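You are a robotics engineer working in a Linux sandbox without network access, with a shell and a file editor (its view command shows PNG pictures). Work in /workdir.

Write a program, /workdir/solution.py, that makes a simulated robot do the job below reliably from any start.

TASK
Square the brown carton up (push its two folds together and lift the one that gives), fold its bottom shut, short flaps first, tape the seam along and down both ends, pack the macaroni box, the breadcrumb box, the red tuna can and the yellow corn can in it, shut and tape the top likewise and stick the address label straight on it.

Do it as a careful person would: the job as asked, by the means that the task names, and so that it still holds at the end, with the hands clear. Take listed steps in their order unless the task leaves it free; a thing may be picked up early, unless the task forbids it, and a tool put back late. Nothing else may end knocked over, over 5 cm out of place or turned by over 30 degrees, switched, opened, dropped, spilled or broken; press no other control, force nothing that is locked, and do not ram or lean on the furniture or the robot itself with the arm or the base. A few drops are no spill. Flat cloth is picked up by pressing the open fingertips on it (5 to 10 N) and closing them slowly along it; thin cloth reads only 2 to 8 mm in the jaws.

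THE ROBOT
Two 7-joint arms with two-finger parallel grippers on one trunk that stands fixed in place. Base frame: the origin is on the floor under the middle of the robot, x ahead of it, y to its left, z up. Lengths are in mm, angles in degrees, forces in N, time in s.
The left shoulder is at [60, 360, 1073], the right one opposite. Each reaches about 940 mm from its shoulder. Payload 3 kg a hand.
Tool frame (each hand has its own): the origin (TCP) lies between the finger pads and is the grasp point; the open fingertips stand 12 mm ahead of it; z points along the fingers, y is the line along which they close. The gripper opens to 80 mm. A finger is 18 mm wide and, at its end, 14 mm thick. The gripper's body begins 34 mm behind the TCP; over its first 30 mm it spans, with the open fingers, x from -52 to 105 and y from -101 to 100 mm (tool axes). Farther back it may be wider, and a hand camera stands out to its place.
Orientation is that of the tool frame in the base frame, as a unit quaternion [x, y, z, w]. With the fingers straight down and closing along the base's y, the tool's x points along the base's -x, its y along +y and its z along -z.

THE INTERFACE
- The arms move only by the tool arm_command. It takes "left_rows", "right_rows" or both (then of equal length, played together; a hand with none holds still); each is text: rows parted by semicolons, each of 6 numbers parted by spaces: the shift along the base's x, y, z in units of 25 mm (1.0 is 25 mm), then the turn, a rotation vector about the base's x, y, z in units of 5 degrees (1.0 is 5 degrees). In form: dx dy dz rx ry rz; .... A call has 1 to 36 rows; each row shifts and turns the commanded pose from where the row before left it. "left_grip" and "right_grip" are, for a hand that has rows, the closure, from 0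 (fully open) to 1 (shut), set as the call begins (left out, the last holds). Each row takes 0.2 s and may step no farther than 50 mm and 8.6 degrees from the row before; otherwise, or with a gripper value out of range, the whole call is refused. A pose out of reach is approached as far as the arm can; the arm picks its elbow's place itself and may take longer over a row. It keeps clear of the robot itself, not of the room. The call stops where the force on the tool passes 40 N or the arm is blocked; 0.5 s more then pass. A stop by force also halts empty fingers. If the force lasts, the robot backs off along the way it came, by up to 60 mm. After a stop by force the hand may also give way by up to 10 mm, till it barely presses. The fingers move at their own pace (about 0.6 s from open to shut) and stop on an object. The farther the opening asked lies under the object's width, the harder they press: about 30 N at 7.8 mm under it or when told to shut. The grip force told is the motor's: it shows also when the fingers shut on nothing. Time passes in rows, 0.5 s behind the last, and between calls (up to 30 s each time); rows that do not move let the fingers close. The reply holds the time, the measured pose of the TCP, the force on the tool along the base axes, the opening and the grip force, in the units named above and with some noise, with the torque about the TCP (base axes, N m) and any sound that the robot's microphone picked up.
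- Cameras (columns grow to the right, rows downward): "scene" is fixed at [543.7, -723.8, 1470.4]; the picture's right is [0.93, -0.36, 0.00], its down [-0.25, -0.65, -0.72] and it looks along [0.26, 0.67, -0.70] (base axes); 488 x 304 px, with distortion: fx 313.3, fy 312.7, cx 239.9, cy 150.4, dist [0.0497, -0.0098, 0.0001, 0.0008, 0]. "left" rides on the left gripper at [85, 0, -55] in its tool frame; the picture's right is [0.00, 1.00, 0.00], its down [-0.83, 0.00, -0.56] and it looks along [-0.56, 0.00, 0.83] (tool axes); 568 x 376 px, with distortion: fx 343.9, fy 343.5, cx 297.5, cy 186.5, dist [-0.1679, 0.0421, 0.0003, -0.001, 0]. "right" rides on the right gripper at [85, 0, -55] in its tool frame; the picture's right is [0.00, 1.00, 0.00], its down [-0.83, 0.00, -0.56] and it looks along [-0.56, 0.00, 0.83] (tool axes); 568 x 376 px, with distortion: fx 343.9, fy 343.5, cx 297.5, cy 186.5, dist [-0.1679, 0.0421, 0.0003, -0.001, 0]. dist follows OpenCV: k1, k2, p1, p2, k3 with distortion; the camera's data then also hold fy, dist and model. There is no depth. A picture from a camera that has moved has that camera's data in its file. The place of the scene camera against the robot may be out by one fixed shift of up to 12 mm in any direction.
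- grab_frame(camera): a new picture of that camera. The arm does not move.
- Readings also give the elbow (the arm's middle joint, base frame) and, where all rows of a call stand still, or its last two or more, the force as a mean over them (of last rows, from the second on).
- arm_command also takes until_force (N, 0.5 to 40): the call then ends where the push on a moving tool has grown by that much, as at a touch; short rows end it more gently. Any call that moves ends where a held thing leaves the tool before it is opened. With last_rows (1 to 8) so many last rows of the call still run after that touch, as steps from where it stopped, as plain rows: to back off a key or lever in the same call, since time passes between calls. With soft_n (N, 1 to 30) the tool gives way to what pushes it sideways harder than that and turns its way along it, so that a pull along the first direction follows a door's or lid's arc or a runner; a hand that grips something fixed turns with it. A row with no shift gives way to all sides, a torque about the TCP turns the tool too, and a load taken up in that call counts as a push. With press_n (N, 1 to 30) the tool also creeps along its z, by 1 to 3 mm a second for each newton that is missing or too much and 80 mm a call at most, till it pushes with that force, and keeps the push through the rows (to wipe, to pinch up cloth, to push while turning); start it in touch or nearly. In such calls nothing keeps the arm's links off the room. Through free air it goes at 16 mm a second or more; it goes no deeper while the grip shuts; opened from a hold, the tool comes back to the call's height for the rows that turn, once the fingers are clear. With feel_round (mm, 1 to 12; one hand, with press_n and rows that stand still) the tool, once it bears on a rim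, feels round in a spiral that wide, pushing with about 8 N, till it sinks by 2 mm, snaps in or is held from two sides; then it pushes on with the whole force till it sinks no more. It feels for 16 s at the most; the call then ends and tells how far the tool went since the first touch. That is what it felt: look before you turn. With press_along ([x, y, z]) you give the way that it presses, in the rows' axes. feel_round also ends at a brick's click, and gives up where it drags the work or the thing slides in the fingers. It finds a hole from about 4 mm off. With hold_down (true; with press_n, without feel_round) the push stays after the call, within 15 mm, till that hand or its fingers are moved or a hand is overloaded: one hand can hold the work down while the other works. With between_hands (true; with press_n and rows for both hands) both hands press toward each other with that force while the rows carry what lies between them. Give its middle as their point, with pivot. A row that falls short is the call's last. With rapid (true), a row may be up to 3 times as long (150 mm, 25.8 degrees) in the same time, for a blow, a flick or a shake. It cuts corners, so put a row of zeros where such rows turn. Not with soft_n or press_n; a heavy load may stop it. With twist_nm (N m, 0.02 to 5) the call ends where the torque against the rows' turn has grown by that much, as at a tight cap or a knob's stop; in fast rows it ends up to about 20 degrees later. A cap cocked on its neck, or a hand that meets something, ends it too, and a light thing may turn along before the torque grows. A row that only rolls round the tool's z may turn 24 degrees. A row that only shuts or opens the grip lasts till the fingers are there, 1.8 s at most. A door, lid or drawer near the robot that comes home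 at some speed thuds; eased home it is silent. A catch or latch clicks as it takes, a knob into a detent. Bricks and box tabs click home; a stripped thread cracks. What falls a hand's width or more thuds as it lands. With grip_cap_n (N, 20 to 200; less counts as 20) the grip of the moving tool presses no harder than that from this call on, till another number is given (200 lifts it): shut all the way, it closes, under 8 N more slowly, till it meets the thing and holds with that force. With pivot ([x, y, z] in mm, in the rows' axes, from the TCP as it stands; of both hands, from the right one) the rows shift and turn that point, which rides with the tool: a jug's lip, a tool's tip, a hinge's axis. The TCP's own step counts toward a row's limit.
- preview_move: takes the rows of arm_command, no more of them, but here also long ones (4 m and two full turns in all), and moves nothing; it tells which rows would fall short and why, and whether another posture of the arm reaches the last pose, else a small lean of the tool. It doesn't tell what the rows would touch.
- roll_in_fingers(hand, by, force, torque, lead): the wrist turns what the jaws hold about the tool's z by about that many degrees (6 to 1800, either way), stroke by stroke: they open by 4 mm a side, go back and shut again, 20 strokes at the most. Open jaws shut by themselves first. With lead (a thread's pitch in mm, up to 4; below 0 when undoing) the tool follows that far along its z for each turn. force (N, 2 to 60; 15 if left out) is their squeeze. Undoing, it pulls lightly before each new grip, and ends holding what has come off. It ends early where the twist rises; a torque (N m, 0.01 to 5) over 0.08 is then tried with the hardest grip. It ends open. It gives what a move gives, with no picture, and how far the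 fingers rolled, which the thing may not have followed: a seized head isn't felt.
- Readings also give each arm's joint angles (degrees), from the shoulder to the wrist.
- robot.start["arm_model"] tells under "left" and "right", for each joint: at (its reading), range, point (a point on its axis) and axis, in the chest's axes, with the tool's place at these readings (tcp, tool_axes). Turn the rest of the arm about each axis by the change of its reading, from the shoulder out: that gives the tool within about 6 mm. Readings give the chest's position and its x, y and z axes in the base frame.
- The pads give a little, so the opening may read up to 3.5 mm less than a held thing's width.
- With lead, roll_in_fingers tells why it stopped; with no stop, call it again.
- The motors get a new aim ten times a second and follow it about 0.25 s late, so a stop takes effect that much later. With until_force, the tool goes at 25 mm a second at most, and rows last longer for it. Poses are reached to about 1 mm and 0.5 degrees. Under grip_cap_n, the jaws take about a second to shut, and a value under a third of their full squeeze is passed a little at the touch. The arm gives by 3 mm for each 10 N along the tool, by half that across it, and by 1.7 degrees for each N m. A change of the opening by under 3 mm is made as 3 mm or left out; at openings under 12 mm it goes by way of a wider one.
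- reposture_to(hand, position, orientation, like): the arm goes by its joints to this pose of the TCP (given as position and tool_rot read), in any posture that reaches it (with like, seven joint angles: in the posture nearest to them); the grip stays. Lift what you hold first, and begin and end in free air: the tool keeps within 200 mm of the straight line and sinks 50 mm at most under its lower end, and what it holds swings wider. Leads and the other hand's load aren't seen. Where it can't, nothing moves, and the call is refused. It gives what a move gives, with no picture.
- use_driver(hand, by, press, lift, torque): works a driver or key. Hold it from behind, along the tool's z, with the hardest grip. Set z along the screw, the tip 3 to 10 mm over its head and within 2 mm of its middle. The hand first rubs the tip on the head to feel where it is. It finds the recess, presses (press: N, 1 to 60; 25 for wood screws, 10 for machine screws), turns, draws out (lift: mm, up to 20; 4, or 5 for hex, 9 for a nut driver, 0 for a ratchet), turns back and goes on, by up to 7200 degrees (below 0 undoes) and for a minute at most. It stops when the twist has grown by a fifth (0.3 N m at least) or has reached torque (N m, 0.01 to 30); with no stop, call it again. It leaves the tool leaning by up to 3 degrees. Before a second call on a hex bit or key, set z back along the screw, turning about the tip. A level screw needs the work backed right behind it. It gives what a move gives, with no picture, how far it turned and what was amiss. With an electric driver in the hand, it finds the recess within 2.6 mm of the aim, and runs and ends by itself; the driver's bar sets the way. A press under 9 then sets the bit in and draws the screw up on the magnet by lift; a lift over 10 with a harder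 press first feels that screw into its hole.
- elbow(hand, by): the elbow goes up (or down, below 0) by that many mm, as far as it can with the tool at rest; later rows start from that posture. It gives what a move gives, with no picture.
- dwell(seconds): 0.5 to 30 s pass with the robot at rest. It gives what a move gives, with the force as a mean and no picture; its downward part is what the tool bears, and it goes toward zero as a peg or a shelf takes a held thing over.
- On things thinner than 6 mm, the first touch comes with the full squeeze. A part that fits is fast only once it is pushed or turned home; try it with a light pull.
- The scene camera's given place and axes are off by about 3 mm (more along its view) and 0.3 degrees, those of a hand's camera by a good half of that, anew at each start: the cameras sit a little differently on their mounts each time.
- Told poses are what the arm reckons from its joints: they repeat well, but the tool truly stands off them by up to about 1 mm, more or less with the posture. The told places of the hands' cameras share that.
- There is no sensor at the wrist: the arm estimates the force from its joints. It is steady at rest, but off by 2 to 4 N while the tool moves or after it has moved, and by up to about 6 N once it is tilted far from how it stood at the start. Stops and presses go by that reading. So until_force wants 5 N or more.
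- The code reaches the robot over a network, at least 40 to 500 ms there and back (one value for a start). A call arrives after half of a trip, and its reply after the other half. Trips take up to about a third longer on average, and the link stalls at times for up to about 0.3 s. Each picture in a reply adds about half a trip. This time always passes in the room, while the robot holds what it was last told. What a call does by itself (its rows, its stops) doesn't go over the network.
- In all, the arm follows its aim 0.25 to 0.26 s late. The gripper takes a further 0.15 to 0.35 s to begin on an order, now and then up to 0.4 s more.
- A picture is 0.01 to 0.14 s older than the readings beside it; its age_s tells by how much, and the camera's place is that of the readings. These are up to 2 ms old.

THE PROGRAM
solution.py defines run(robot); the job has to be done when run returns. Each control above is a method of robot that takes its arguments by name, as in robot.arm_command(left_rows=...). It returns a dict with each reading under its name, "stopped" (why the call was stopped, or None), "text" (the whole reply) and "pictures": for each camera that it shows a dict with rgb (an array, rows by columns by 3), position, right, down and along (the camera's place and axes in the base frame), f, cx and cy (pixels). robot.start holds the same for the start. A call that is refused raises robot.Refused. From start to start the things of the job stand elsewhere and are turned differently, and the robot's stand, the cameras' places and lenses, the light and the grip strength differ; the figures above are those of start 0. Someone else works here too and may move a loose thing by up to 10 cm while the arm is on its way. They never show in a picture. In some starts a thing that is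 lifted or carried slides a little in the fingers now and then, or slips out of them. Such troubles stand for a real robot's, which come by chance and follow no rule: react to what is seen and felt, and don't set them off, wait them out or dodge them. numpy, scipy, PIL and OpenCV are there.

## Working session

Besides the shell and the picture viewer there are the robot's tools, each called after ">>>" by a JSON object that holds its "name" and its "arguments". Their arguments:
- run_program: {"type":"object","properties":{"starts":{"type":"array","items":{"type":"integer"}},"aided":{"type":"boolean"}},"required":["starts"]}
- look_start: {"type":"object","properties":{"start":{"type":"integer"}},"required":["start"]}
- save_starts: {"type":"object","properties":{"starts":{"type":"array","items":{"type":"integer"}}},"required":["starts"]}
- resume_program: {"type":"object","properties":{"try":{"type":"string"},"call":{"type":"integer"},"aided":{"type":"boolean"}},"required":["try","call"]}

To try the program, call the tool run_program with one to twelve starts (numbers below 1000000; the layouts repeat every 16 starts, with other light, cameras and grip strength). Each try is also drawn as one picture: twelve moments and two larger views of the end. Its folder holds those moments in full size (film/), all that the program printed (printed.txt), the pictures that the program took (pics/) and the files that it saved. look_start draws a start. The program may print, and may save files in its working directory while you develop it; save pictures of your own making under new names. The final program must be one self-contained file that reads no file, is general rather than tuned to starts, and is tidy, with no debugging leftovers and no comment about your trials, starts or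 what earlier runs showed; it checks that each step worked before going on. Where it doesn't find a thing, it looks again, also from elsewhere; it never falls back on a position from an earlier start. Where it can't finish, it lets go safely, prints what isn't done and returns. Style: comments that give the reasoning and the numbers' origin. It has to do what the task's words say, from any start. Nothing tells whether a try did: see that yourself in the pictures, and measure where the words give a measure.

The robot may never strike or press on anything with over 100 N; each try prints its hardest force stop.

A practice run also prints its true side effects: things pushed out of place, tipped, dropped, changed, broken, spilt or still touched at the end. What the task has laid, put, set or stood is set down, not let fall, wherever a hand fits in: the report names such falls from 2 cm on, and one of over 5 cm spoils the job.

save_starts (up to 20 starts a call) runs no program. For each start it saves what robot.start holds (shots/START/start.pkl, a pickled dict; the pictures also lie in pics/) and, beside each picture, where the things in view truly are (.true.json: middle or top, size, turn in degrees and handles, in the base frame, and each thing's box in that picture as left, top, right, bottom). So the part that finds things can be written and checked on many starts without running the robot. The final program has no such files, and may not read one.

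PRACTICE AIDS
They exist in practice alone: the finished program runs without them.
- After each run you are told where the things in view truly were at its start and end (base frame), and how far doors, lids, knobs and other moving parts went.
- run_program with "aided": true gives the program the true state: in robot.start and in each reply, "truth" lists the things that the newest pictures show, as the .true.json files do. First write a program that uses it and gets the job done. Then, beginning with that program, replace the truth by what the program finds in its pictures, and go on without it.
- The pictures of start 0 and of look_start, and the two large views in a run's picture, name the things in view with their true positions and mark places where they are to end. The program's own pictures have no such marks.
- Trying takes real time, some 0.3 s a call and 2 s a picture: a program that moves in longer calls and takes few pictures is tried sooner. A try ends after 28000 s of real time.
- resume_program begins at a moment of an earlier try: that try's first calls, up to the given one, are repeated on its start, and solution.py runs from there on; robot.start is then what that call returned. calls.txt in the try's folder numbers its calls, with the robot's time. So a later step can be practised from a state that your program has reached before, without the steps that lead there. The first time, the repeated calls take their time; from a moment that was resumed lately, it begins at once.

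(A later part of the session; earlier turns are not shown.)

>>> {"name": "run_program", "arguments": {"starts": [100,101,102,103,104,105,106,107,108,109,110,111], "aided": true}}

```text
start 100: the program ran to its end; ended at 999 s after 396 calls; force stops 0; side effects: none; picture: runs/063_start100/film.png
truly, at the start (base frame, mm): macaroni box middle [924.0, -263.0, 770.0], turned -142.0 degrees; brown carton inside top [678.0, -325.0, 828.0], turned -90.0 degrees; breadcrumb box middle [924.0, -450.0, 767.0], turned 175.0 degrees; red tuna can middle [765.0, -9.0, 769.0], turned 10.0 degrees; yellow corn can middle [605.0, -130.0, 771.0], turned -32.0 degrees; address label middle [848.0, -55.0, 825.0], turned -90.0 degrees; brown carton front bottom flap middle [634.0, -325.0, 752.0], turned to 0.0 degrees (shut 90.0, open 0.0); brown carton left bottom flap middle [638.0, -290.0, 758.0], turned to 0.0 degrees (shut 90.0, open 0.0); brown carton back bottom flap middle [634.0, -475.0, 761.0], turned to 0.0 degrees (shut 90.0, open 0.0); brown carton right bottom flap middle [638.0, -510.0, 754.0], turned to -0.0 degrees (shut 90.0, open 0.0); brown carton left wall middle [723.0, -290.0, 758.0], turned to 2.0 degrees (shut 90.0, open 0.0); brown carton back wall middle [723.0, -475.0, 761.0], turned to 178.0 degrees (shut 90.0, open 0.0)
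truly, at the end (base frame, mm): brown carton middle [683.0, -267.0, 802.0], turned -179.0 degrees; address label middle [674.0, -156.0, 855.0], turned -88.0 degrees; brown carton right top flap middle [605.0, -190.0, 849.0], turned to 89.9 degrees (shut 90.0, open 0.0); brown carton back top flap middle [674.0, -152.0, 853.0], turned to 90.2 degrees (shut 90.0, open 0.0); brown carton front top flap middle [682.0, -229.0, 853.0], turned to 90.2 degrees (shut 90.0, open 0.0); brown carton back wall middle [673.0, -114.0, 802.0], turned to 92.6 degrees (shut 90.0, open 0.0); brown carton right wall middle [566.0, -193.0, 802.0], turned to 87.4 degrees (shut 90.0, open 0.0); brown carton left top flap middle [752.0, -190.0, 849.0], turned to 89.9 degrees (shut 90.0, open 0.0); brown carton left wall middle [790.0, -187.0, 802.0], turned to 87.4 degrees (shut 90.0, open 0.0)
truly, parts that move: brown carton front bottom flap turns from 90 (shut) to 0 (open) degrees: 0 at the start, -63.6 to 90.3 on the way, 90 at the end; brown carton left bottom flap turns from 90 (shut) to 0 (open) degrees: 0 at the start, 0 to 125.2 on the way, 89.7 at the end; brown carton back bottom flap turns from 90 (shut) to 0 (open) degrees: 0 at the start, -62.3 to 90.4 on the way, 90 at the end; brown carton right bottom flap turns from 90 (shut) to 0 (open) degrees: -0 at the start, -1.1 to 128.3 on the way, 89.7 at the end; brown carton left wall turns from 90 (shut) to 0 (open) degrees: 2 at the start, 2 to 135 on the way, 87.4 at the end; brown carton back wall turns from 90 (shut) to 0 (open) degrees: 178 at the start, 45 to 178 on the way, 92.6 at the end; brown carton back top flap turns from 90 (shut) to 0 (open) degrees: 0 at the start, -81.8 to 90.3 on the way, 90.2 at the end;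 brown carton left top flap turns from 90 (shut) to 0 (open) degrees: 0 at the start, 0 to 123.5 on the way, 89.9 at the end

start 101: the program ran to its end; ended at 154 s after 74 calls; force stops 1, the hardest at 40 N; side effects: kit carton right is still touched; kit carton front bottom is still touched; kit carton right bottom is still touched; picture: runs/063_start101/film.png
truly, at the start (base frame, mm): brown carton middle [723.0, -225.0, 752.0], turned -90.0 degrees; macaroni box middle [919.0, -110.0, 770.0], turned 51.0 degrees; brown carton inside top [678.0, -225.0, 828.0], turned -90.0 degrees; breadcrumb box middle [939.0, -292.0, 767.0], turned -68.0 degrees; red tuna can middle [752.0, 11.0, 769.0], turned -93.0 degrees; yellow corn can middle [634.0, 60.0, 771.0], turned 133.0 degrees; address label middle [848.0, 45.0, 825.0], turned -90.0 degrees; brown carton back bottom flap middle [634.0, -375.0, 761.0], turned to 0.0 degrees (shut 90.0, open 0.0); brown carton right bottom flap middle [638.0, -410.0, 754.0], turned to -0.0 degrees (shut 90.0, open 0.0); brown carton front bottom flap middle [634.0, -225.0, 752.0], turned to 0.0 degrees (shut 90.0, open 0.0); brown carton left bottom flap middle [638.0, -190.0, 758.0], turned to 0.0 degrees (shut 90.0, open 0.0); brown carton back wall middle [723.0, -375.0, 761.0], turned to 178.0 degrees (shut 90.0, open 0.0); brown carton right wall middle [723.0, -411.0, 754.0], turned to 2.0 degrees (shut 90.0, open 0.0); brown carton left wall middle [723.0, -190.0, 758.0], turned to 2.0 degrees (shut 90.0, open 0.0)
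truly, at the end (base frame, mm): macaroni box middle [829.0, -322.0, 804.0], turned 91.0 degrees; brown carton inside top [626.0, -222.0, 828.0], turned -90.0 degrees; breadcrumb box middle [826.0, -320.0, 767.0], turned 90.0 degrees; address label middle [848.0, 45.0, 825.0], turned -90.0 degrees; brown carton front bottom flap middle [582.0, -222.0, 752.0], turned to -0.0 degrees (shut 90.0, open 0.0); brown carton right bottom flap middle [586.0, -281.0, 809.0], turned to -1.8 degrees (shut 90.0, open 0.0); brown carton right wall middle [671.0, -280.0, 808.0], turned to 135.0 degrees (shut 90.0, open 0.0); brown carton right top flap middle [756.0, -280.0, 808.0], turned to -0.0 degrees (shut 90.0, open 0.0); brown carton back wall middle [671.0, -116.0, 861.0], turned to 45.0 degrees (shut 90.0, open 0.0); brown carton back bottom flap middle [582.0, -116.0, 861.0], turned to 0.0 degrees (shut 90.0, open 0.0); brown carton back top flap middle [760.0, -116.0, 861.0], turned to 0.0 degrees (shut 90.0, open 0.0); brown carton left wall middle [671.0, -58.0, 805.0], turned to 135.0 degrees (shut 90.0, open 0.0); brown carton left bottom flap middle [586.0, -57.0, 805.0], turned to 0.0 degrees (shut 90.0, open 0.0); brown carton left top flap middle [756.0, -58.0, 805.0], turned to 0.0 degrees (shut 90.0, open 0.0); red tape gun middle [747.0, -596.0, 779.0], turned 10.0 degrees; label feeder middle [874.0, 45.0, 787.0], turned -90.0 degrees
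truly, parts that move: brown carton back bottom flap turns from 90 (shut) to 0 (open) degrees: 0 at the start, 0 to 0 on the way, 0 at the end; brown carton right bottom flap turns from 90 (shut) to 0 (open) degrees: -0 at the start, -1.8 to -0 on the way, -1.8 at the end; brown carton front bottom flap turns from 90 (shut) to 0 (open) degrees: 0 at the start, -0.1 to 0.1 on the way, -0 at the end; brown carton left bottom flap turns from 90 (shut) to 0 (open) degrees: 0 at the start, 0 to 0 on the way, 0 at the end; brown carton back wall turns from 90 (shut) to 0 (open) degrees: 178 at the start, 45 to 178 on the way, 45 at the end; brown carton right wall turns from 90 (shut) to 0 (open) degrees: 2 at the start, 2 to 135 on the way, 135 at the end; brown carton left wall turns from 90 (shut) to 0 (open) degrees: 2 at the start, 2 to 135 on the way, 135 at the end; brown carton back top flap turns from 90 (shut) to 0 (open) degrees: 0 at the start, 0 to 0 on the way, 0 at the end
FAILED square the carton up stopped in row 21 (right hand): the force on the tool passed its limit at 40 N (the readings are from after the stop); the commanded pose is now the measured one

start 102: the program ran to its end; ended at 346 s after 140 calls; force stops 1, the hardest at 44 N; side effects: kit carton back bottom is still touched; kit carton front bottom is still touched; picture: runs/063_start102/film.png
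truly, at the start (base frame, mm): brown carton middle [661.0, -131.0, 752.0], turned -73.0 degrees; macaroni box middle [926.0, -165.0, 770.0], turned 75.0 degrees; brown carton inside top [618.0, -144.0, 828.0], turned -73.0 degrees; breadcrumb box middle [920.0, -310.0, 767.0], turned 9.0 degrees; red tuna can middle [783.0, 64.0, 769.0], turned -161.0 degrees; yellow corn can middle [700.0, 169.0, 771.0], turned -120.0 degrees; address label middle [888.0, 78.0, 825.0], turned -92.0 degrees; brown carton back bottom flap middle [619.0, -300.0, 761.0], turned to 0.0 degrees (shut 90.0, open 0.0); brown carton left wall middle [651.0, -97.0, 758.0], turned to 2.0 degrees (shut 90.0, open 0.0); brown carton left top flap middle [732.0, -73.0, 758.0], turned to 0.0 degrees (shut 90.0, open 0.0); brown carton left bottom flap middle [570.0, -122.0, 758.0], turned to 0.0 degrees (shut 90.0, open 0.0); brown carton front bottom flap middle [576.0, -156.0, 752.0], turned to 0.0 degrees (shut 90.0, open 0.0); brown carton front top flap middle [746.0, -106.0, 752.0], turned to 0.0 degrees (shut 90.0, open 0.0); brown carton back wall middle [704.0, -275.0, 761.0], turned to 178.0 degrees (shut 90.0, open 0.0); label feeder middle [914.0, 77.0, 787.0], turned -92.0 degrees; brown carton back top flap middle [789.0, -249.0, 761.0], turned to 0.0 degrees (shut 90.0, open 0.0)
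truly, at the end (base frame, mm): brown carton middle [674.0, -268.0, 876.0], turned 2.0 degrees; macaroni box middle [829.0, -279.0, 804.0], turned 93.0 degrees; brown carton inside top [671.0, -191.0, 921.0], turned 2.0 degrees; breadcrumb box middle [828.0, -277.0, 767.0], turned 90.0 degrees; red tuna can middle [783.0, 64.0, 769.0], turned -161.0 degrees; yellow corn can middle [700.0, 169.0, 771.0], turned -120.0 degrees; address label middle [888.0, 78.0, 825.0], turned -92.0 degrees; brown carton back bottom flap middle [667.0, -119.0, 965.0], turned to 7.2 degrees (shut 90.0, open 0.0); brown carton back wall middle [667.0, -115.0, 876.0], turned to 89.6 degrees (shut 90.0, open 0.0); brown carton right bottom flap middle [745.0, -189.0, 931.0], turned to 77.7 degrees (shut 90.0, open 0.0); brown carton left bottom flap middle [595.0, -194.0, 934.0], turned to 73.0 degrees (shut 90.0, open 0.0); brown carton left wall middle [559.0, -196.0, 876.0], turned to 90.4 degrees (shut 90.0, open 0.0); brown carton right wall middle [782.0, -187.0, 876.0], turned to 90.4 degrees (shut 90.0, open 0.0); brown carton back top flap middle [667.0, -115.0, 788.0], turned to 0.7 degrees (shut 90.0, open 0.0); brown carton left top flap middle [559.0, -196.0, 792.0], turned to 0.0 degrees (shut 90.0, open 0.0); brown carton right top flap middle [782.0, -187.0, 792.0], turned to -0.0 degrees (shut 90.0, open 0.0)
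truly, parts that move: brown carton back bottom flap turns from 90 (shut) to 0 (open) degrees: 0 at the start, -61.4 to 38.9 on the way, 7.2 at the end; brown carton left wall turns from 90 (shut) to 0 (open) degrees: 2 at the start, 2 to 135 on the way, 90.4 at the end; brown carton left top flap turns from 90 (shut) to 0 (open) degrees: 0 at the start, 0 to 0 on the way, 0 at the end; brown carton left bottom flap turns from 90 (shut) to 0 (open) degrees: 0 at the start, 0 to 121.2 on the way, 73 at the end; brown carton front bottom flap turns from 90 (shut) to 0 (open) degrees: 0 at the start, -62.6 to 10.7 on the way, 10.7 at the end; brown carton front top flap turns from 90 (shut) to 0 (open) degrees: 0 at the start, -0.1 to 3.5 on the way, 3.5 at the end; brown carton back wall turns from 90 (shut) to 0 (open) degrees: 178 at the start, 45 to 178 on the way, 89.6 at the end; brown carton back top flap turns from 90 (shut) to 0 (open) degrees: 0 at the start, -1.7 to 1.4 on the way, 0.7 at the end
FAILED shut the bottom stopped in row 17 (right hand): the force on the tool passed its limit at 44 N (the readings are from after the stop); the commanded pose is now the measured one

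start 103: the program ran to its end; ended at 927 s after 351 calls; force stops 0; side effects: none; picture: runs/063_start103/film.png
truly, at the start (base frame, mm): brown carton middle [735.0, -298.0, 752.0], turned -92.0 degrees; macaroni box middle [924.0, -172.0, 770.0], turned -70.0 degrees; brown carton inside top [690.0, -297.0, 828.0], turned -92.0 degrees; breadcrumb box middle [925.0, -388.0, 767.0], turned 1.0 degrees; red tuna can middle [634.0, -107.0, 769.0], turned 131.0 degrees; yellow corn can middle [668.0, 37.0, 771.0], turned -89.0 degrees; address label middle [839.0, -7.0, 825.0], turned -85.0 degrees; brown carton back bottom flap middle [641.0, -445.0, 761.0], turned to 0.0 degrees (shut 90.0, open 0.0); label feeder middle [865.0, -5.0, 787.0], turned -85.0 degrees; brown carton right bottom flap middle [644.0, -480.0, 754.0], turned to -0.0 degrees (shut 90.0, open 0.0); brown carton front bottom flap middle [646.0, -295.0, 752.0], turned to 0.0 degrees (shut 90.0, open 0.0); brown carton left bottom flap middle [651.0, -260.0, 758.0], turned to 0.0 degrees (shut 90.0, open 0.0); brown carton back wall middle [730.0, -448.0, 761.0], turned to 178.0 degrees (shut 90.0, open 0.0); brown carton left wall middle [736.0, -263.0, 758.0], turned to 2.0 degrees (shut 90.0, open 0.0)
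truly, at the end (base frame, mm): brown carton middle [661.0, -253.0, 802.0], turned 180.0 degrees; address label middle [651.0, -142.0, 855.0], turned -91.0 degrees; brown carton right top flap middle [584.0, -175.0, 849.0], turned to 89.9 degrees (shut 90.0, open 0.0); brown carton back top flap middle [655.0, -138.0, 853.0], turned to 90.2 degrees (shut 90.0, open 0.0); brown carton front top flap middle [661.0, -215.0, 853.0], turned to 90.2 degrees (shut 90.0, open 0.0); brown carton right wall middle [546.0, -176.0, 802.0], turned to 87.5 degrees (shut 90.0, open 0.0); brown carton back wall middle [655.0, -100.0, 802.0], turned to 92.5 degrees (shut 90.0, open 0.0); brown carton left top flap middle [732.0, -178.0, 849.0], turned to 89.9 degrees (shut 90.0, open 0.0); brown carton back bottom flap middle [655.0, -138.0, 752.0], turned to 90.0 degrees (shut 90.0, open 0.0); brown carton left wall middle [770.0, -177.0, 802.0], turned to 87.5 degrees (shut 90.0, open 0.0)
truly, parts that move: brown carton back bottom flap turns from 90 (shut) to 0 (open) degrees: 0 at the start, -62.8 to 90.3 on the way, 90 at the end; brown carton right bottom flap turns from 90 (shut) to 0 (open) degrees: -0 at the start, -1.3 to 128.1 on the way, 89.7 at the end; brown carton front bottom flap turns from 90 (shut) to 0 (open) degrees: 0 at the start, -64.4 to 90.3 on the way, 90 at the end; brown carton left bottom flap turns from 90 (shut) to 0 (open) degrees: 0 at the start, 0 to 123.6 on the way, 89.7 at the end; brown carton back wall turns from 90 (shut) to 0 (open) degrees: 178 at the start, 45 to 178 on the way, 92.5 at the end; brown carton left wall turns from 90 (shut) to 0 (open) degrees: 2 at the start, 2 to 135 on the way, 87.5 at the end; brown carton back top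 flap turns from 90 (shut) to 0 (open) degrees: 0 at the start, -81.3 to 90.3 on the way, 90.2 at the end; brown carton left top flap turns from 90 (shut) to 0 (open) degrees: 0 at the start, 0 to 122.8 on the way, 89.9 at the end

start 104: the program ran to its end; ended at 142 s after 74 calls; force stops 1, the hardest at 40 N; side effects: kit tuna is still touched; picture: runs/063_start104/film.png
truly, at the start (base frame, mm): brown carton middle [706.0, -48.0, 752.0], turned -94.0 degrees; macaroni box middle [913.0, -88.0, 770.0], turned 174.0 degrees; brown carton inside top [661.0, -44.0, 828.0], turned -94.0 degrees; breadcrumb box middle [882.0, -182.0, 767.0], turned 9.0 degrees; red tuna can middle [649.0, 137.0, 769.0], turned 130.0 degrees; yellow corn can middle [915.0, 127.0, 771.0], turned 164.0 degrees; address label middle [756.0, 235.0, 825.0], turned -74.0 degrees; brown carton back bottom flap middle [606.0, -190.0, 761.0], turned to 0.0 degrees (shut 90.0, open 0.0); brown carton right bottom flap middle [607.0, -226.0, 754.0], turned to -0.0 degrees (shut 90.0, open 0.0); brown carton back wall middle [694.0, -197.0, 761.0], turned to 178.0 degrees (shut 90.0, open 0.0); brown carton right wall middle [692.0, -232.0, 754.0], turned to 2.0 degrees (shut 90.0, open 0.0); label feeder middle [781.0, 242.0, 787.0], turned -74.0 degrees; brown carton front bottom flap middle [617.0, -41.0, 752.0], turned to 0.0 degrees (shut 90.0, open 0.0); brown carton back top flap middle [783.0, -204.0, 761.0], turned to 0.0 degrees (shut 90.0, open 0.0); brown carton right top flap middle [776.0, -239.0, 754.0], turned to -0.0 degrees (shut 90.0, open 0.0); brown carton left bottom flap middle [624.0, -6.0, 758.0], turned to 0.0 degrees (shut 90.0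, open 0.0)
truly, at the end (base frame, mm): brown carton middle [671.0, -1.0, 752.0], turned -91.0 degrees; macaroni box middle [828.0, -192.0, 804.0], turned -90.0 degrees; breadcrumb box middle [826.0, -190.0, 767.0], turned 91.0 degrees; red tuna can middle [645.0, 160.0, 769.0], turned -140.0 degrees; yellow corn can middle [584.0, 233.0, 771.0], turned -77.0 degrees; address label middle [756.0, 235.0, 825.0], turned -74.0 degrees; brown carton left wall middle [672.0, 35.0, 758.0], turned to 2.0 degrees (shut 90.0, open 0.0); brown carton right wall middle [669.0, -186.0, 754.0], turned to 2.0 degrees (shut 90.0, open 0.0); brown carton left bottom flap middle [587.0, 36.0, 758.0], turned to 0.0 degrees (shut 90.0, open 0.0); brown carton right bottom flap middle [584.0, -185.0, 754.0], turned to -0.0 degrees (shut 90.0, open 0.0); brown carton back wall middle [669.0, -150.0, 761.0], turned to 178.0 degrees (shut 90.0, open 0.0); brown carton right top flap middle [754.0, -187.0, 754.0], turned to -0.0 degrees (shut 90.0, open 0.0); brown carton left top flap middle [757.0, 33.0, 758.0], turned to 0.0 degrees (shut 90.0, open 0.0); brown carton front bottom flap middle [582.0, 1.0, 752.0], turned to 0.1 degrees (shut 90.0, open 0.0); brown carton back bottom flap middle [581.0, -149.0, 761.0], turned to 0.0 degrees (shut 90.0, open 0.0); brown carton back top flap middle [758.0, -152.0, 761.0], turned to 0.0 degrees (shut 90.0, open 0.0)
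truly, parts that move: brown carton back bottom flap turns from 90 (shut) to 0 (open) degrees: 0 at the start, 0 to 0 on the way, 0 at the end; brown carton right bottom flap turns from 90 (shut) to 0 (open) degrees: -0 at the start, -0 to -0 on the way, -0 at the end; brown carton back wall turns from 90 (shut) to 0 (open) degrees: 178 at the start, 178 to 178 on the way, 178 at the end; brown carton right wall turns from 90 (shut) to 0 (open) degrees: 2 at the start, 2 to 2 on the way, 2 at the end; brown carton front bottom flap turns from 90 (shut) to 0 (open) degrees: 0 at the start, 0 to 0.1 on the way, 0.1 at the end; brown carton back top flap turns from 90 (shut) to 0 (open) degrees: 0 at the start, 0 to 0 on the way, 0 at the end; brown carton right top flap turns from 90 (shut) to 0 (open) degrees: -0 at the start, -0 to -0 on the way, -0 at the end; brown carton left bottom flap turns from 90 (shut) to 0 (open) degrees: 0 at the start, 0 to 0 on the way, 0 at the end
FAILED square the carton up stopped in row 2 (left hand): the force on the tool passed its limit at 40 N (the readings are from after the stop); the commanded pose is now the measured one

start 105: the program ran to its end; ended at 212 s after 138 calls; force stops 1, the hardest at 40 N; side effects: none; picture: runs/063_start105/film.png
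truly, at the start (base frame, mm): macaroni box middle [915.0, -171.0, 770.0], turned -85.0 degrees; brown carton inside top [679.0, -191.0, 828.0], turned -101.0 degrees; breadcrumb box middle [902.0, -356.0, 767.0], turned -27.0 degrees; red tuna can middle [761.0, -2.0, 769.0], turned -95.0 degrees; yellow corn can middle [658.0, 84.0, 771.0], turned -166.0 degrees; address label middle [905.0, 82.0, 825.0], turned -79.0 degrees; brown carton back bottom flap middle [608.0, -330.0, 761.0], turned to 0.0 degrees (shut 90.0, open 0.0); brown carton right bottom flap middle [605.0, -365.0, 754.0], turned to -0.0 degrees (shut 90.0, open 0.0); brown carton back wall middle [695.0, -347.0, 761.0], turned to 178.0 degrees (shut 90.0, open 0.0); brown carton right wall middle [688.0, -382.0, 754.0], turned to 2.0 degrees (shut 90.0, open 0.0); brown carton front bottom flap middle [636.0, -183.0, 752.0], turned to 0.0 degrees (shut 90.0, open 0.0); brown carton back top flap middle [782.0, -364.0, 761.0], turned to 0.0 degrees (shut 90.0, open 0.0); brown carton left bottom flap middle [646.0, -149.0, 758.0], turned to 0.0 degrees (shut 90.0, open 0.0); brown carton left wall middle [730.0, -165.0, 758.0], turned to 2.0 degrees (shut 90.0, open 0.0); red tape gun middle [746.0, -553.0, 779.0], turned 11.0 degrees; brown carton front top flap middle [810.0, -217.0, 752.0], turned to 0.0 degrees (shut 90.0, open 0.0)
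truly, at the end (base frame, mm): brown carton middle [672.0, -175.0, 752.0], turned -92.0 degrees; macaroni box middle [826.0, -340.0, 804.0], turned -89.0 degrees; breadcrumb box middle [827.0, -340.0, 767.0], turned -90.0 degrees; red tuna can middle [735.0, 45.0, 769.0], turned -80.0 degrees; address label middle [905.0, 82.0, 825.0], turned -79.0 degrees; brown carton left wall middle [673.0, -139.0, 758.0], turned to 2.0 degrees (shut 90.0, open 0.0); brown carton left bottom flap middle [588.0, -136.0, 758.0], turned to 0.0 degrees (shut 90.0, open 0.0); brown carton back wall middle [666.0, -324.0, 761.0], turned to 178.0 degrees (shut 90.0, open 0.0); brown carton left top flap middle [758.0, -142.0, 758.0], turned to 0.0 degrees (shut 90.0, open 0.0); brown carton front bottom flap middle [583.0, -171.0, 752.0], turned to 0.1 degrees (shut 90.0, open 0.0); red tape gun middle [746.0, -553.0, 779.0], turned 11.0 degrees; brown carton back bottom flap middle [578.0, -321.0, 761.0], turned to 0.0 degrees (shut 90.0, open 0.0); brown carton back top flap middle [755.0, -327.0, 761.0], turned to 0.0 degrees (shut 90.0, open 0.0); brown carton front top flap middle [760.0, -178.0, 752.0], turned to 0.1 degrees (shut 90.0, open 0.0); label feeder middle [930.0, 87.0, 787.0], turned -79.0 degrees
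truly, parts that move: brown carton back bottom flap turns from 90 (shut) to 0 (open) degrees: 0 at the start, 0 to 0 on the way, 0 at the end; brown carton right bottom flap turns from 90 (shut) to 0 (open) degrees: -0 at the start, -0 to -0 on the way, -0 at the end; brown carton back wall turns from 90 (shut) to 0 (open) degrees: 178 at the start, 178 to 178 on the way, 178 at the end; brown carton right wall turns from 90 (shut) to 0 (open) degrees: 2 at the start, 2 to 2 on the way, 2 at the end; brown carton front bottom flap turns from 90 (shut) to 0 (open) degrees: 0 at the start, 0 to 0.1 on the way, 0.1 at the end; brown carton back top flap turns from 90 (shut) to 0 (open) degrees: 0 at the start, 0 to 0 on the way, 0 at the end; brown carton left bottom flap turns from 90 (shut) to 0 (open) degrees: 0 at the start, 0 to 0 on the way, 0 at the end; brown carton left wall turns from 90 (shut) to 0 (open) degrees: 2 at the start, 2 to 2 on the way, 2 at the end
FAILED square the carton up stopped in row 4 (left hand): the force on the tool passed its limit at 40 N (the readings are from after the stop); the commanded pose is now the measured one

start 106: the program ran to its end; ended at 333 s after 146 calls; force stops 1, the hardest at 42 N; side effects: kit carton back bottom is still touched; kit carton front bottom is still touched; picture: runs/063_start106/film.png
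truly, at the start (base frame, mm): brown carton middle [723.0, -175.0, 752.0], turned -90.0 degrees; macaroni box middle [918.0, -100.0, 770.0], turned -87.0 degrees; brown carton inside top [678.0, -175.0, 828.0], turned -90.0 degrees; breadcrumb box middle [916.0, -215.0, 767.0], turned -178.0 degrees; red tuna can middle [691.0, 9.0, 769.0], turned -167.0 degrees; yellow corn can middle [601.0, -8.0, 771.0], turned 174.0 degrees; address label middle [848.0, 95.0, 825.0], turned -90.0 degrees; brown carton back bottom flap middle [634.0, -325.0, 761.0], turned to 0.0 degrees (shut 90.0, open 0.0); brown carton front bottom flap middle [634.0, -175.0, 752.0], turned to 0.0 degrees (shut 90.0, open 0.0); brown carton left bottom flap middle [638.0, -140.0, 758.0], turned to 0.0 degrees (shut 90.0, open 0.0); label feeder middle [874.0, 95.0, 787.0], turned -90.0 degrees; brown carton right bottom flap middle [638.0, -360.0, 754.0], turned to -0.0 degrees (shut 90.0, open 0.0); brown carton back wall middle [723.0, -325.0, 761.0], turned to 178.0 degrees (shut 90.0, open 0.0); brown carton left wall middle [723.0, -140.0, 758.0], turned to 2.0 degrees (shut 90.0, open 0.0); brown carton left top flap middle [808.0, -140.0, 758.0], turned to 0.0 degrees (shut 90.0, open 0.0); brown carton back top flap middle [812.0, -325.0, 761.0], turned to 0.0 degrees (shut 90.0, open 0.0)
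truly, at the end (base frame, mm): brown carton middle [670.0, -312.0, 876.0], turned 2.0 degrees; macaroni box middle [828.0, -321.0, 804.0], turned -89.0 degrees; brown carton inside top [667.0, -236.0, 921.0], turned 2.0 degrees; breadcrumb box middle [827.0, -319.0, 767.0], turned -90.0 degrees; address label middle [848.0, 95.0, 825.0], turned -90.0 degrees; brown carton back bottom flap middle [665.0, -163.0, 965.0], turned to 6.1 degrees (shut 90.0, open 0.0); brown carton right bottom flap middle [743.0, -233.0, 934.0], turned to 73.4 degrees (shut 90.0, open 0.0); brown carton back wall middle [665.0, -159.0, 876.0], turned to 90.3 degrees (shut 90.0, open 0.0); brown carton front bottom flap middle [670.0, -305.0, 965.0], turned to 10.4 degrees (shut 90.0, open 0.0); brown carton left bottom flap middle [593.0, -238.0, 932.0], turned to 76.2 degrees (shut 90.0, open 0.0); brown carton left wall middle [556.0, -239.0, 876.0], turned to 89.7 degrees (shut 90.0, open 0.0); brown carton right wall middle [779.0, -231.0, 876.0], turned to 89.7 degrees (shut 90.0, open 0.0); brown carton back top flap middle [665.0, -159.0, 788.0], turned to 0.7 degrees (shut 90.0, open 0.0); brown carton left top flap middle [556.0, -239.0, 792.0], turned to -0.0 degrees (shut 90.0, open 0.0); brown carton right top flap middle [779.0, -232.0, 792.0], turned to -0.0 degrees (shut 90.0, open 0.0); brown carton front top flap middle [670.0, -312.0, 788.0], turned to -0.2 degrees (shut 90.0, open 0.0)
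truly, parts that move: brown carton back bottom flap turns from 90 (shut) to 0 (open) degrees: 0 at the start, -62 to 36.7 on the way, 6.1 at the end; brown carton front bottom flap turns from 90 (shut) to 0 (open) degrees: 0 at the start, -61.6 to 10.4 on the way, 10.4 at the end; brown carton left bottom flap turns from 90 (shut) to 0 (open) degrees: 0 at the start, 0 to 126.4 on the way, 76.2 at the end; brown carton right bottom flap turns from 90 (shut) to 0 (open) degrees: -0 at the start, -1.3 to 121.9 on the way, 73.4 at the end; brown carton back wall turns from 90 (shut) to 0 (open) degrees: 178 at the start, 45 to 178 on the way, 90.3 at the end; brown carton left wall turns from 90 (shut) to 0 (open) degrees: 2 at the start, 2 to 135 on the way, 89.7 at the end; brown carton left top flap turns from 90 (shut) to 0 (open) degrees: 0 at the start, 0 to 0 on the way, -0 at the end; brown carton back top flap turns from 90 (shut) to 0 (open) degrees: 0 at the start, -1.2 to 0.7 on the way, 0.7 at the end
FAILED shut the bottom stopped in row 17 (right hand): the force on the tool passed its limit at 42 N (the readings are from after the stop); the commanded pose is now the measured one

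start 107: the program ran to its end; ended at 730 s after 296 calls; force stops 0; side effects: kit carton back top is still touched; kit carton front top is still touched; picture: runs/063_start107/film.png
truly, at the start (base frame, mm): brown carton middle [723.0, -125.0, 752.0], turned -90.0 degrees; macaroni box middle [917.0, -98.0, 770.0], turned 162.0 degrees; brown carton inside top [678.0, -125.0, 828.0], turned -90.0 degrees; breadcrumb box middle [922.0, -239.0, 767.0], turned 145.0 degrees; red tuna can middle [578.0, 109.0, 769.0], turned 2.0 degrees; yellow corn can middle [645.0, 199.0, 771.0], turned 38.0 degrees; address label middle [848.0, 145.0, 825.0], turned -90.0 degrees; brown carton back bottom flap middle [634.0, -275.0, 761.0], turned to 0.0 degrees (shut 90.0, open 0.0); brown carton front bottom flap middle [634.0, -125.0, 752.0], turned to 0.0 degrees (shut 90.0, open 0.0); brown carton right bottom flap middle [638.0, -310.0, 754.0], turned to -0.0 degrees (shut 90.0, open 0.0); brown carton left bottom flap middle [638.0, -90.0, 758.0], turned to 0.0 degrees (shut 90.0, open 0.0); brown carton back wall middle [723.0, -275.0, 761.0], turned to 178.0 degrees (shut 90.0, open 0.0); brown carton right wall middle [723.0, -311.0, 754.0], turned to 2.0 degrees (shut 90.0, open 0.0); brown carton left wall middle [723.0, -90.0, 758.0], turned to 2.0 degrees (shut 90.0, open 0.0); brown carton back top flap middle [812.0, -275.0, 761.0], turned to 0.0 degrees (shut 90.0, open 0.0); brown carton right top flap middle [808.0, -310.0, 754.0], turned to -0.0 degrees (shut 90.0, open 0.0)
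truly, at the end (base frame, mm): brown carton middle [657.0, -207.0, 802.0], turned 179.0 degrees; macaroni box middle [730.0, -119.0, 777.0], turned -90.0 degrees; breadcrumb box middle [651.0, -127.0, 770.0], turned -91.0 degrees; address label middle [848.0, 145.0, 825.0], turned -90.0 degrees; brown carton right top flap middle [581.0, -128.0, 849.0], turned to 90.0 degrees (shut 90.0, open 0.0); brown carton right wall middle [543.0, -129.0, 802.0], turned to 87.4 degrees (shut 90.0, open 0.0); brown carton back top flap middle [652.0, -92.0, 853.0], turned to 90.3 degrees (shut 90.0, open 0.0); brown carton front top flap middle [657.0, -169.0, 853.0], turned to 90.3 degrees (shut 90.0, open 0.0); brown carton back bottom flap middle [652.0, -92.0, 752.0], turned to 90.0 degrees (shut 90.0, open 0.0); brown carton left top flap middle [728.0, -133.0, 849.0], turned to 90.0 degrees (shut 90.0, open 0.0); brown carton left bottom flap middle [728.0, -133.0, 755.0], turned to 89.7 degrees (shut 90.0, open 0.0); brown carton left wall middle [767.0, -132.0, 802.0], turned to 87.4 degrees (shut 90.0, open 0.0); label feeder middle [874.0, 145.0, 787.0], turned -90.0 degrees; red tape gun middle [754.0, -574.0, 789.0], turned 38.0 degrees
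truly, parts that move: brown carton back bottom flap turns from 90 (shut) to 0 (open) degrees: 0 at the start, -63.9 to 90.3 on the way, 90 at the end; brown carton front bottom flap turns from 90 (shut) to 0 (open) degrees: 0 at the start, -64.2 to 90.3 on the way, 90 at the end; brown carton right bottom flap turns from 90 (shut) to 0 (open) degrees: -0 at the start, -0.7 to 126.6 on the way, 89.7 at the end; brown carton left bottom flap turns from 90 (shut) to 0 (open) degrees: 0 at the start, 0 to 128.2 on the way, 89.7 at the end; brown carton back wall turns from 90 (shut) to 0 (open) degrees: 178 at the start, 45 to 178 on the way, 92.6 at the end; brown carton right wall turns from 90 (shut) to 0 (open) degrees: 2 at the start, 2 to 135 on the way, 87.4 at the end; brown carton left wall turns from 90 (shut) to 0 (open) degrees: 2 at the start, 2 to 135 on the way, 87.4 at the end; brown carton back top flap turns from 90 (shut) to 0 (open) degrees: 0 at the start, -81.9 to 90.3 on the way, 90.3 at the end
The tape gun fell and was not put back: what the hand went for would not stay in its place.
FAILED tape the top what the hand went for would not stay in its place

start 108: the program ran to its end; ended at 916 s after 355 calls; force stops 0; side effects: none; picture: runs/063_start108/film.png
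truly, at the start (base frame, mm): brown carton middle [709.0, -301.0, 752.0], turned -71.0 degrees; macaroni box middle [929.0, -192.0, 770.0], turned -105.0 degrees; brown carton inside top [667.0, -316.0, 828.0], turned -71.0 degrees; breadcrumb box middle [927.0, -381.0, 767.0], turned -129.0 degrees; red tuna can middle [639.0, -111.0, 769.0], turned 110.0 degrees; yellow corn can middle [671.0, 27.0, 771.0], turned -119.0 degrees; address label middle [875.0, -5.0, 825.0], turned -88.0 degrees; brown carton front bottom flap middle [626.0, -330.0, 752.0], turned to 0.0 degrees (shut 90.0, open 0.0); brown carton left bottom flap middle [618.0, -296.0, 758.0], turned to 0.0 degrees (shut 90.0, open 0.0); brown carton back bottom flap middle [675.0, -472.0, 761.0], turned to 0.0 degrees (shut 90.0, open 0.0); brown carton left wall middle [698.0, -268.0, 758.0], turned to 2.0 degrees (shut 90.0, open 0.0); brown carton back wall middle [759.0, -443.0, 761.0], turned to 178.0 degrees (shut 90.0, open 0.0)
truly, at the end (base frame, mm): brown carton middle [700.0, -255.0, 802.0], turned -179.0 degrees; address label middle [693.0, -142.0, 855.0], turned -89.0 degrees; brown carton right top flap middle [622.0, -177.0, 849.0], turned to 89.9 degrees (shut 90.0, open 0.0); brown carton back top flap middle [692.0, -139.0, 853.0], turned to 90.2 degrees (shut 90.0, open 0.0); brown carton front top flap middle [699.0, -217.0, 853.0], turned to 90.2 degrees (shut 90.0, open 0.0); brown carton back wall middle [691.0, -101.0, 802.0], turned to 92.5 degrees (shut 90.0, open 0.0); brown carton right wall middle [584.0, -179.0, 802.0], turned to 87.5 degrees (shut 90.0, open 0.0); brown carton left top flap middle [769.0, -178.0, 849.0], turned to 89.9 degrees (shut 90.0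, open 0.0); brown carton left wall middle [807.0, -176.0, 802.0], turned to 87.5 degrees (shut 90.0, open 0.0)
truly, parts that move: brown carton front bottom flap turns from 90 (shut) to 0 (open) degrees: 0 at the start, -63.5 to 90.3 on the way, 90 at the end; brown carton left bottom flap turns from 90 (shut) to 0 (open) degrees: 0 at the start, 0 to 126 on the way, 89.7 at the end; brown carton back bottom flap turns from 90 (shut) to 0 (open) degrees: 0 at the start, -63.2 to 90.3 on the way, 90 at the end; brown carton left wall turns from 90 (shut) to 0 (open) degrees: 2 at the start, 2 to 135 on the way, 87.5 at the end; brown carton back wall turns from 90 (shut) to 0 (open) degrees: 178 at the start, 45 to 178 on the way, 92.5 at the end; brown carton left top flap turns from 90 (shut) to 0 (open) degrees: 0 at the start, 0 to 117.7 on the way, 89.9 at the end; brown carton front top flap turns from 90 (shut) to 0 (open) degrees: 0 at the start, -82.4 to 90.3 on the way, 90.2 at the end; brown carton back top flap turns from 90 (shut) to 0 (open) degrees: 0 at the start, -81.9 to 90.3 on the way, 90.2 at the end

start 109: the program ran to its end; ended at 869 s after 347 calls; force stops 0; side effects: none; picture: runs/063_start109/film.png
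truly, at the start (base frame, mm): brown carton middle [732.0, -185.0, 752.0], turned -95.0 degrees; macaroni box middle [910.0, -82.0, 770.0], turned 84.0 degrees; brown carton inside top [687.0, -181.0, 828.0], turned -95.0 degrees; breadcrumb box middle [894.0, -229.0, 767.0], turned 75.0 degrees; red tuna can middle [650.0, 51.0, 769.0], turned 90.0 degrees; yellow corn can middle [742.0, -2.0, 771.0], turned 24.0 degrees; address label middle [902.0, 76.0, 825.0], turned -109.0 degrees; brown carton back bottom flap middle [629.0, -326.0, 761.0], turned to 0.0 degrees (shut 90.0, open 0.0); brown carton right bottom flap middle [630.0, -362.0, 754.0], turned to -0.0 degrees (shut 90.0, open 0.0); brown carton front bottom flap middle [643.0, -177.0, 752.0], turned to 0.0 degrees (shut 90.0, open 0.0); brown carton left bottom flap middle [651.0, -142.0, 758.0], turned to 0.0 degrees (shut 90.0, open 0.0); brown carton back wall middle [718.0, -335.0, 761.0], turned to 178.0 degrees (shut 90.0, open 0.0); brown carton right wall middle [715.0, -370.0, 754.0], turned to 2.0 degrees (shut 90.0, open 0.0); brown carton left wall middle [735.0, -150.0, 758.0], turned to 2.0 degrees (shut 90.0, open 0.0); brown carton back top flap middle [806.0, -343.0, 761.0], turned to 0.0 degrees (shut 90.0, open 0.0); label feeder middle [927.0, 68.0, 787.0], turned -109.0 degrees
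truly, at the end (base frame, mm): brown carton middle [659.0, -252.0, 802.0], turned -180.0 degrees; address label middle [653.0, -140.0, 855.0], turned -89.0 degrees; brown carton right top flap middle [582.0, -175.0, 849.0], turned to 89.9 degrees (shut 90.0, open 0.0); brown carton back top flap middle [652.0, -137.0, 853.0], turned to 90.2 degrees (shut 90.0, open 0.0); brown carton front top flap middle [659.0, -214.0, 853.0], turned to 90.2 degrees (shut 90.0, open 0.0); brown carton right wall middle [544.0, -176.0, 802.0], turned to 87.4 degrees (shut 90.0, open 0.0); brown carton back wall middle [652.0, -99.0, 802.0], turned to 92.6 degrees (shut 90.0, open 0.0); brown carton left top flap middle [729.0, -176.0, 849.0], turned to 89.9 degrees (shut 90.0, open 0.0); brown carton back bottom flap middle [652.0, -137.0, 752.0], turned to 90.0 degrees (shut 90.0, open 0.0); brown carton left wall middle [767.0, -175.0, 802.0], turned to 87.4 degrees (shut 90.0, open 0.0)
truly, parts that move: brown carton back bottom flap turns from 90 (shut) to 0 (open) degrees: 0 at the start, -62.7 to 90.3 on the way, 90 at the end; brown carton right bottom flap turns from 90 (shut) to 0 (open) degrees: -0 at the start, -1.4 to 126 on the way, 89.7 at the end; brown carton front bottom flap turns from 90 (shut) to 0 (open) degrees: 0 at the start, -62.4 to 90.3 on the way, 90 at the end; brown carton left bottom flap turns from 90 (shut) to 0 (open) degrees: 0 at the start, 0 to 127.8 on the way, 89.7 at the end; brown carton back wall turns from 90 (shut) to 0 (open) degrees: 178 at the start, 45 to 178 on the way, 92.6 at the end; brown carton right wall turns from 90 (shut) to 0 (open) degrees: 2 at the start, 2 to 135 on the way, 87.4 at the end; brown carton left wall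 turns from 90 (shut) to 0 (open) degrees: 2 at the start, 2 to 135 on the way, 87.4 at the end; brown carton back top flap turns from 90 (shut) to 0 (open) degrees: 0 at the start, -82.5 to 90.3 on the way, 90.2 at the end

start 110: the program ran to its end; ended at 853 s after 337 calls; force stops 0; side effects: none; picture: runs/063_start110/film.png
truly, at the start (base frame, mm): brown carton middle [723.0, -225.0, 752.0], turned -90.0 degrees; macaroni box middle [900.0, -194.0, 770.0], turned 89.0 degrees; brown carton inside top [678.0, -225.0, 828.0], turned -90.0 degrees; breadcrumb box middle [900.0, -381.0, 767.0], turned 116.0 degrees; red tuna can middle [606.0, 68.0, 769.0], turned 83.0 degrees; yellow corn can middle [596.0, -59.0, 771.0], turned -109.0 degrees; address label middle [848.0, 45.0, 825.0], turned -90.0 degrees; brown carton back bottom flap middle [634.0, -375.0, 761.0], turned to 0.0 degrees (shut 90.0, open 0.0); brown carton front bottom flap middle [634.0, -225.0, 752.0], turned to 0.0 degrees (shut 90.0, open 0.0); brown carton right bottom flap middle [638.0, -410.0, 754.0], turned to -0.0 degrees (shut 90.0, open 0.0); brown carton left bottom flap middle [638.0, -190.0, 758.0], turned to 0.0 degrees (shut 90.0, open 0.0); brown carton back wall middle [723.0, -375.0, 761.0], turned to 178.0 degrees (shut 90.0, open 0.0); brown carton right wall middle [723.0, -411.0, 754.0], turned to 2.0 degrees (shut 90.0, open 0.0); brown carton left wall middle [723.0, -190.0, 758.0], turned to 2.0 degrees (shut 90.0, open 0.0)
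truly, at the end (base frame, mm): brown carton middle [696.0, -253.0, 802.0], turned -179.0 degrees; address label middle [690.0, -139.0, 855.0], turned -89.0 degrees; brown carton right top flap middle [619.0, -176.0, 849.0], turned to 89.9 degrees (shut 90.0, open 0.0); brown carton back top flap middle [690.0, -138.0, 853.0], turned to 90.2 degrees (shut 90.0, open 0.0); brown carton front top flap middle [695.0, -215.0, 853.0], turned to 90.2 degrees (shut 90.0, open 0.0); brown carton right wall middle [581.0, -177.0, 802.0], turned to 88.1 degrees (shut 90.0, open 0.0); brown carton back wall middle [689.0, -99.0, 802.0], turned to 91.9 degrees (shut 90.0, open 0.0); brown carton left top flap middle [766.0, -177.0, 849.0], turned to 89.9 degrees (shut 90.0, open 0.0); brown carton left wall middle [804.0, -175.0, 802.0], turned to 88.1 degrees (shut 90.0, open 0.0)
truly, parts that move: brown carton back bottom flap turns from 90 (shut) to 0 (open) degrees: 0 at the start, -62.9 to 90.3 on the way, 90 at the end; brown carton front bottom flap turns from 90 (shut) to 0 (open) degrees: 0 at the start, -63.6 to 90.3 on the way, 90 at the end; brown carton right bottom flap turns from 90 (shut) to 0 (open) degrees: -0 at the start, -2.3 to 127.7 on the way, 89.7 at the end; brown carton left bottom flap turns from 90 (shut) to 0 (open) degrees: 0 at the start, 0 to 123.8 on the way, 89.7 at the end; brown carton back wall turns from 90 (shut) to 0 (open) degrees: 178 at the start, 45 to 178 on the way, 91.9 at the end; brown carton right wall turns from 90 (shut) to 0 (open) degrees: 2 at the start, 2 to 135 on the way, 88.1 at the end; brown carton left wall turns from 90 (shut) to 0 (open) degrees: 2 at the start, 2 to 135 on the way, 88.1 at the end; brown carton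 back top flap turns from 90 (shut) to 0 (open) degrees: 0 at the start, -82.2 to 90.3 on the way, 90.2 at the end

start 111: the program ran to its end; ended at 918 s after 389 calls; force stops 0; side effects: none; picture: runs/063_start111/film.png
truly, at the start (base frame, mm): brown carton middle [711.0, -248.0, 752.0], turned -105.0 degrees; macaroni box middle [895.0, -99.0, 770.0], turned -86.0 degrees; brown carton inside top [668.0, -236.0, 828.0], turned -105.0 degrees; breadcrumb box middle [905.0, -250.0, 767.0], turned -78.0 degrees; red tuna can middle [766.0, -46.0, 769.0], turned 28.0 degrees; yellow corn can middle [737.0, 47.0, 771.0], turned 3.0 degrees; address label middle [878.0, 41.0, 825.0], turned -83.0 degrees; brown carton back bottom flap middle [587.0, -370.0, 761.0], turned to 0.0 degrees (shut 90.0, open 0.0); brown carton back wall middle [673.0, -393.0, 761.0], turned to 178.0 degrees (shut 90.0, open 0.0); brown carton front bottom flap middle [625.0, -225.0, 752.0], turned to 0.0 degrees (shut 90.0, open 0.0); brown carton left bottom flap middle [638.0, -192.0, 758.0], turned to 0.0 degrees (shut 90.0, open 0.0); brown carton back top flap middle [759.0, -415.0, 761.0], turned to 0.0 degrees (shut 90.0, open 0.0); brown carton left wall middle [720.0, -214.0, 758.0], turned to 2.0 degrees (shut 90.0, open 0.0)
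truly, at the end (base frame, mm): brown carton middle [694.0, -248.0, 802.0], turned 179.0 degrees; address label middle [695.0, -135.0, 855.0], turned -92.0 degrees; brown carton right top flap middle [619.0, -168.0, 849.0], turned to 89.9 degrees (shut 90.0, open 0.0); brown carton back top flap middle [690.0, -132.0, 853.0], turned to 90.2 degrees (shut 90.0, open 0.0); brown carton front top flap middle [695.0, -210.0, 853.0], turned to 90.2 degrees (shut 90.0, open 0.0); brown carton right wall middle [581.0, -168.0, 802.0], turned to 87.5 degrees (shut 90.0, open 0.0); brown carton back wall middle [691.0, -94.0, 802.0], turned to 92.5 degrees (shut 90.0, open 0.0); brown carton left top flap middle [766.0, -174.0, 849.0], turned to 89.9 degrees (shut 90.0, open 0.0); brown carton left wall middle [804.0, -174.0, 802.0], turned to 87.5 degrees (shut 90.0, open 0.0)
truly, parts that move: brown carton back bottom flap turns from 90 (shut) to 0 (open) degrees: 0 at the start, -61.6 to 90.3 on the way, 90 at the end; brown carton back wall turns from 90 (shut) to 0 (open) degrees: 178 at the start, 45 to 178 on the way, 92.5 at the end; brown carton front bottom flap turns from 90 (shut) to 0 (open) degrees: 0 at the start, -64.1 to 90.3 on the way, 90 at the end; brown carton left bottom flap turns from 90 (shut) to 0 (open) degrees: 0 at the start, 0 to 125.2 on the way, 89.7 at the end; brown carton back top flap turns from 90 (shut) to 0 (open) degrees: 0 at the start, -80.8 to 90.3 on the way, 90.2 at the end; brown carton left wall turns from 90 (shut) to 0 (open) degrees: 2 at the start, 2 to 135 on the way, 87.5 at the end; brown carton front top flap turns from 90 (shut) to 0 (open) degrees: 0 at the start, -82.8 to 90.3 on the way, 90.2 at the end; brown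 carton left top flap turns from 90 (shut) to 0 (open) degrees: 0 at the start, 0 to 122.2 on the way, 89.9 at the end
```

```bash
cd /workdir; dev/sum 063
```

```text
== 063_start100: 
== 063_start101: FAILED square the carton up stopped in row 21 (right hand): the force on the tool passed its limit at 40 N (the readings are from after the stop); the
#71 t153 r bend_past:1241 e11.1/0 670 -247 864 g48 stopped in row 21 (right hand): the force on the tool passed its limit at 40 N (the readings are fr
    raise Stopped(reply['stopped'] or 'a pose was out of reach')
<run_path>.Stopped: stopped in row 21 (right hand): the force on the tool passed its limit at 40 N (the readings are from after the stop)
== 063_start102: FAILED shut the bottom stopped in row 17 (right hand): the force on the tool passed its limit at 44 N (the readings are from after the stop); the comm
#137 t344 r shut_long:1372 e81.3/18 742 -217 1001 g9 stopped in row 17 (right hand): the force on the tool passed its limit at 44 N (the readings are 
    raise Stopped(reply['stopped'] or 'a pose was out of reach')
<run_path>.Stopped: stopped in row 17 (right hand): the force on the tool passed its limit at 44 N (the readings are from after the stop)
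== 063_start103: 
== 063_start104: FAILED square the carton up stopped in row 2 (left hand): the force on the tool passed its limit at 40 N (the readings are from after the stop); the c
SEE label  NOT did not see the label
#71 t141 l lift_fold:1213 e33.8/0 664 126 800 g48 stopped in row 2 (left hand): the force on the tool passed its limit at 40 N (the readings are from 
#71 t141 r lift_fold:1213 e32.7/0 666 -274 807 g47 stopped in row 2 (left hand): the force on the tool passed its limit at 40 N (the readings are from
    raise Stopped(reply['stopped'] or 'a pose was out of reach')
<run_path>.Stopped: stopped in row 2 (left hand): the force on the tool passed its limit at 40 N (the readings are from after the stop)
== 063_start105: FAILED square the carton up stopped in row 4 (left hand): the force on the tool passed its limit at 40 N (the readings are from after the stop); the c
#135 t211 l lift_fold:1215 e16.8/0 669 -54 764 g48 stopped in row 4 (left hand): the force on the tool passed its limit at 40 N (the readings are from
#135 t211 r lift_fold:1215 e15.2/0 661 -446 771 g47 stopped in row 4 (left hand): the force on the tool passed its limit at 40 N (the readings are fro
    raise Stopped(reply['stopped'] or 'a pose was out of reach')
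<run_path>.Stopped: stopped in row 4 (left hand): the force on the tool passed its limit at 40 N (the readings are from after the stop)
== 063_start106: FAILED shut the bottom stopped in row 17 (right hand): the force on the tool passed its limit at 42 N (the readings are from after the stop); the comm
#143 t332 r shut_long:1372 e80.4/18 741 -260 1000 g10 stopped in row 17 (right hand): the force on the tool passed its limit at 42 N (the readings are
    raise Stopped(reply['stopped'] or 'a pose was out of reach')
<run_path>.Stopped: stopped in row 17 (right hand): the force on the tool passed its limit at 42 N (the readings are from after the stop)
== 063_start107: The tape gun fell and was not put back: what the hand went for would not stay in its place. FAILED tape the top what the hand went for would not stay 
#123 t328 r gun_to_ho:1466 e119.4/0 712 -480 933 g0 heard: thud | stopped in row 19 (right hand): the held thing left the tool
SEE gun  NOT did not see the tape gun
SEE gun  NOT did not see the tape gun
#196 t484 r pick:989 e1.0/0 826 -298 859 g35 stopped in row 5 (right hand): the held thing left the tool
SEE gun  NOT did not see the tape gun
SEE gun  NOT did not see the tape gun
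== 063_start108: 
== 063_start109: 
== 063_start110: 
== 063_start111: 
```

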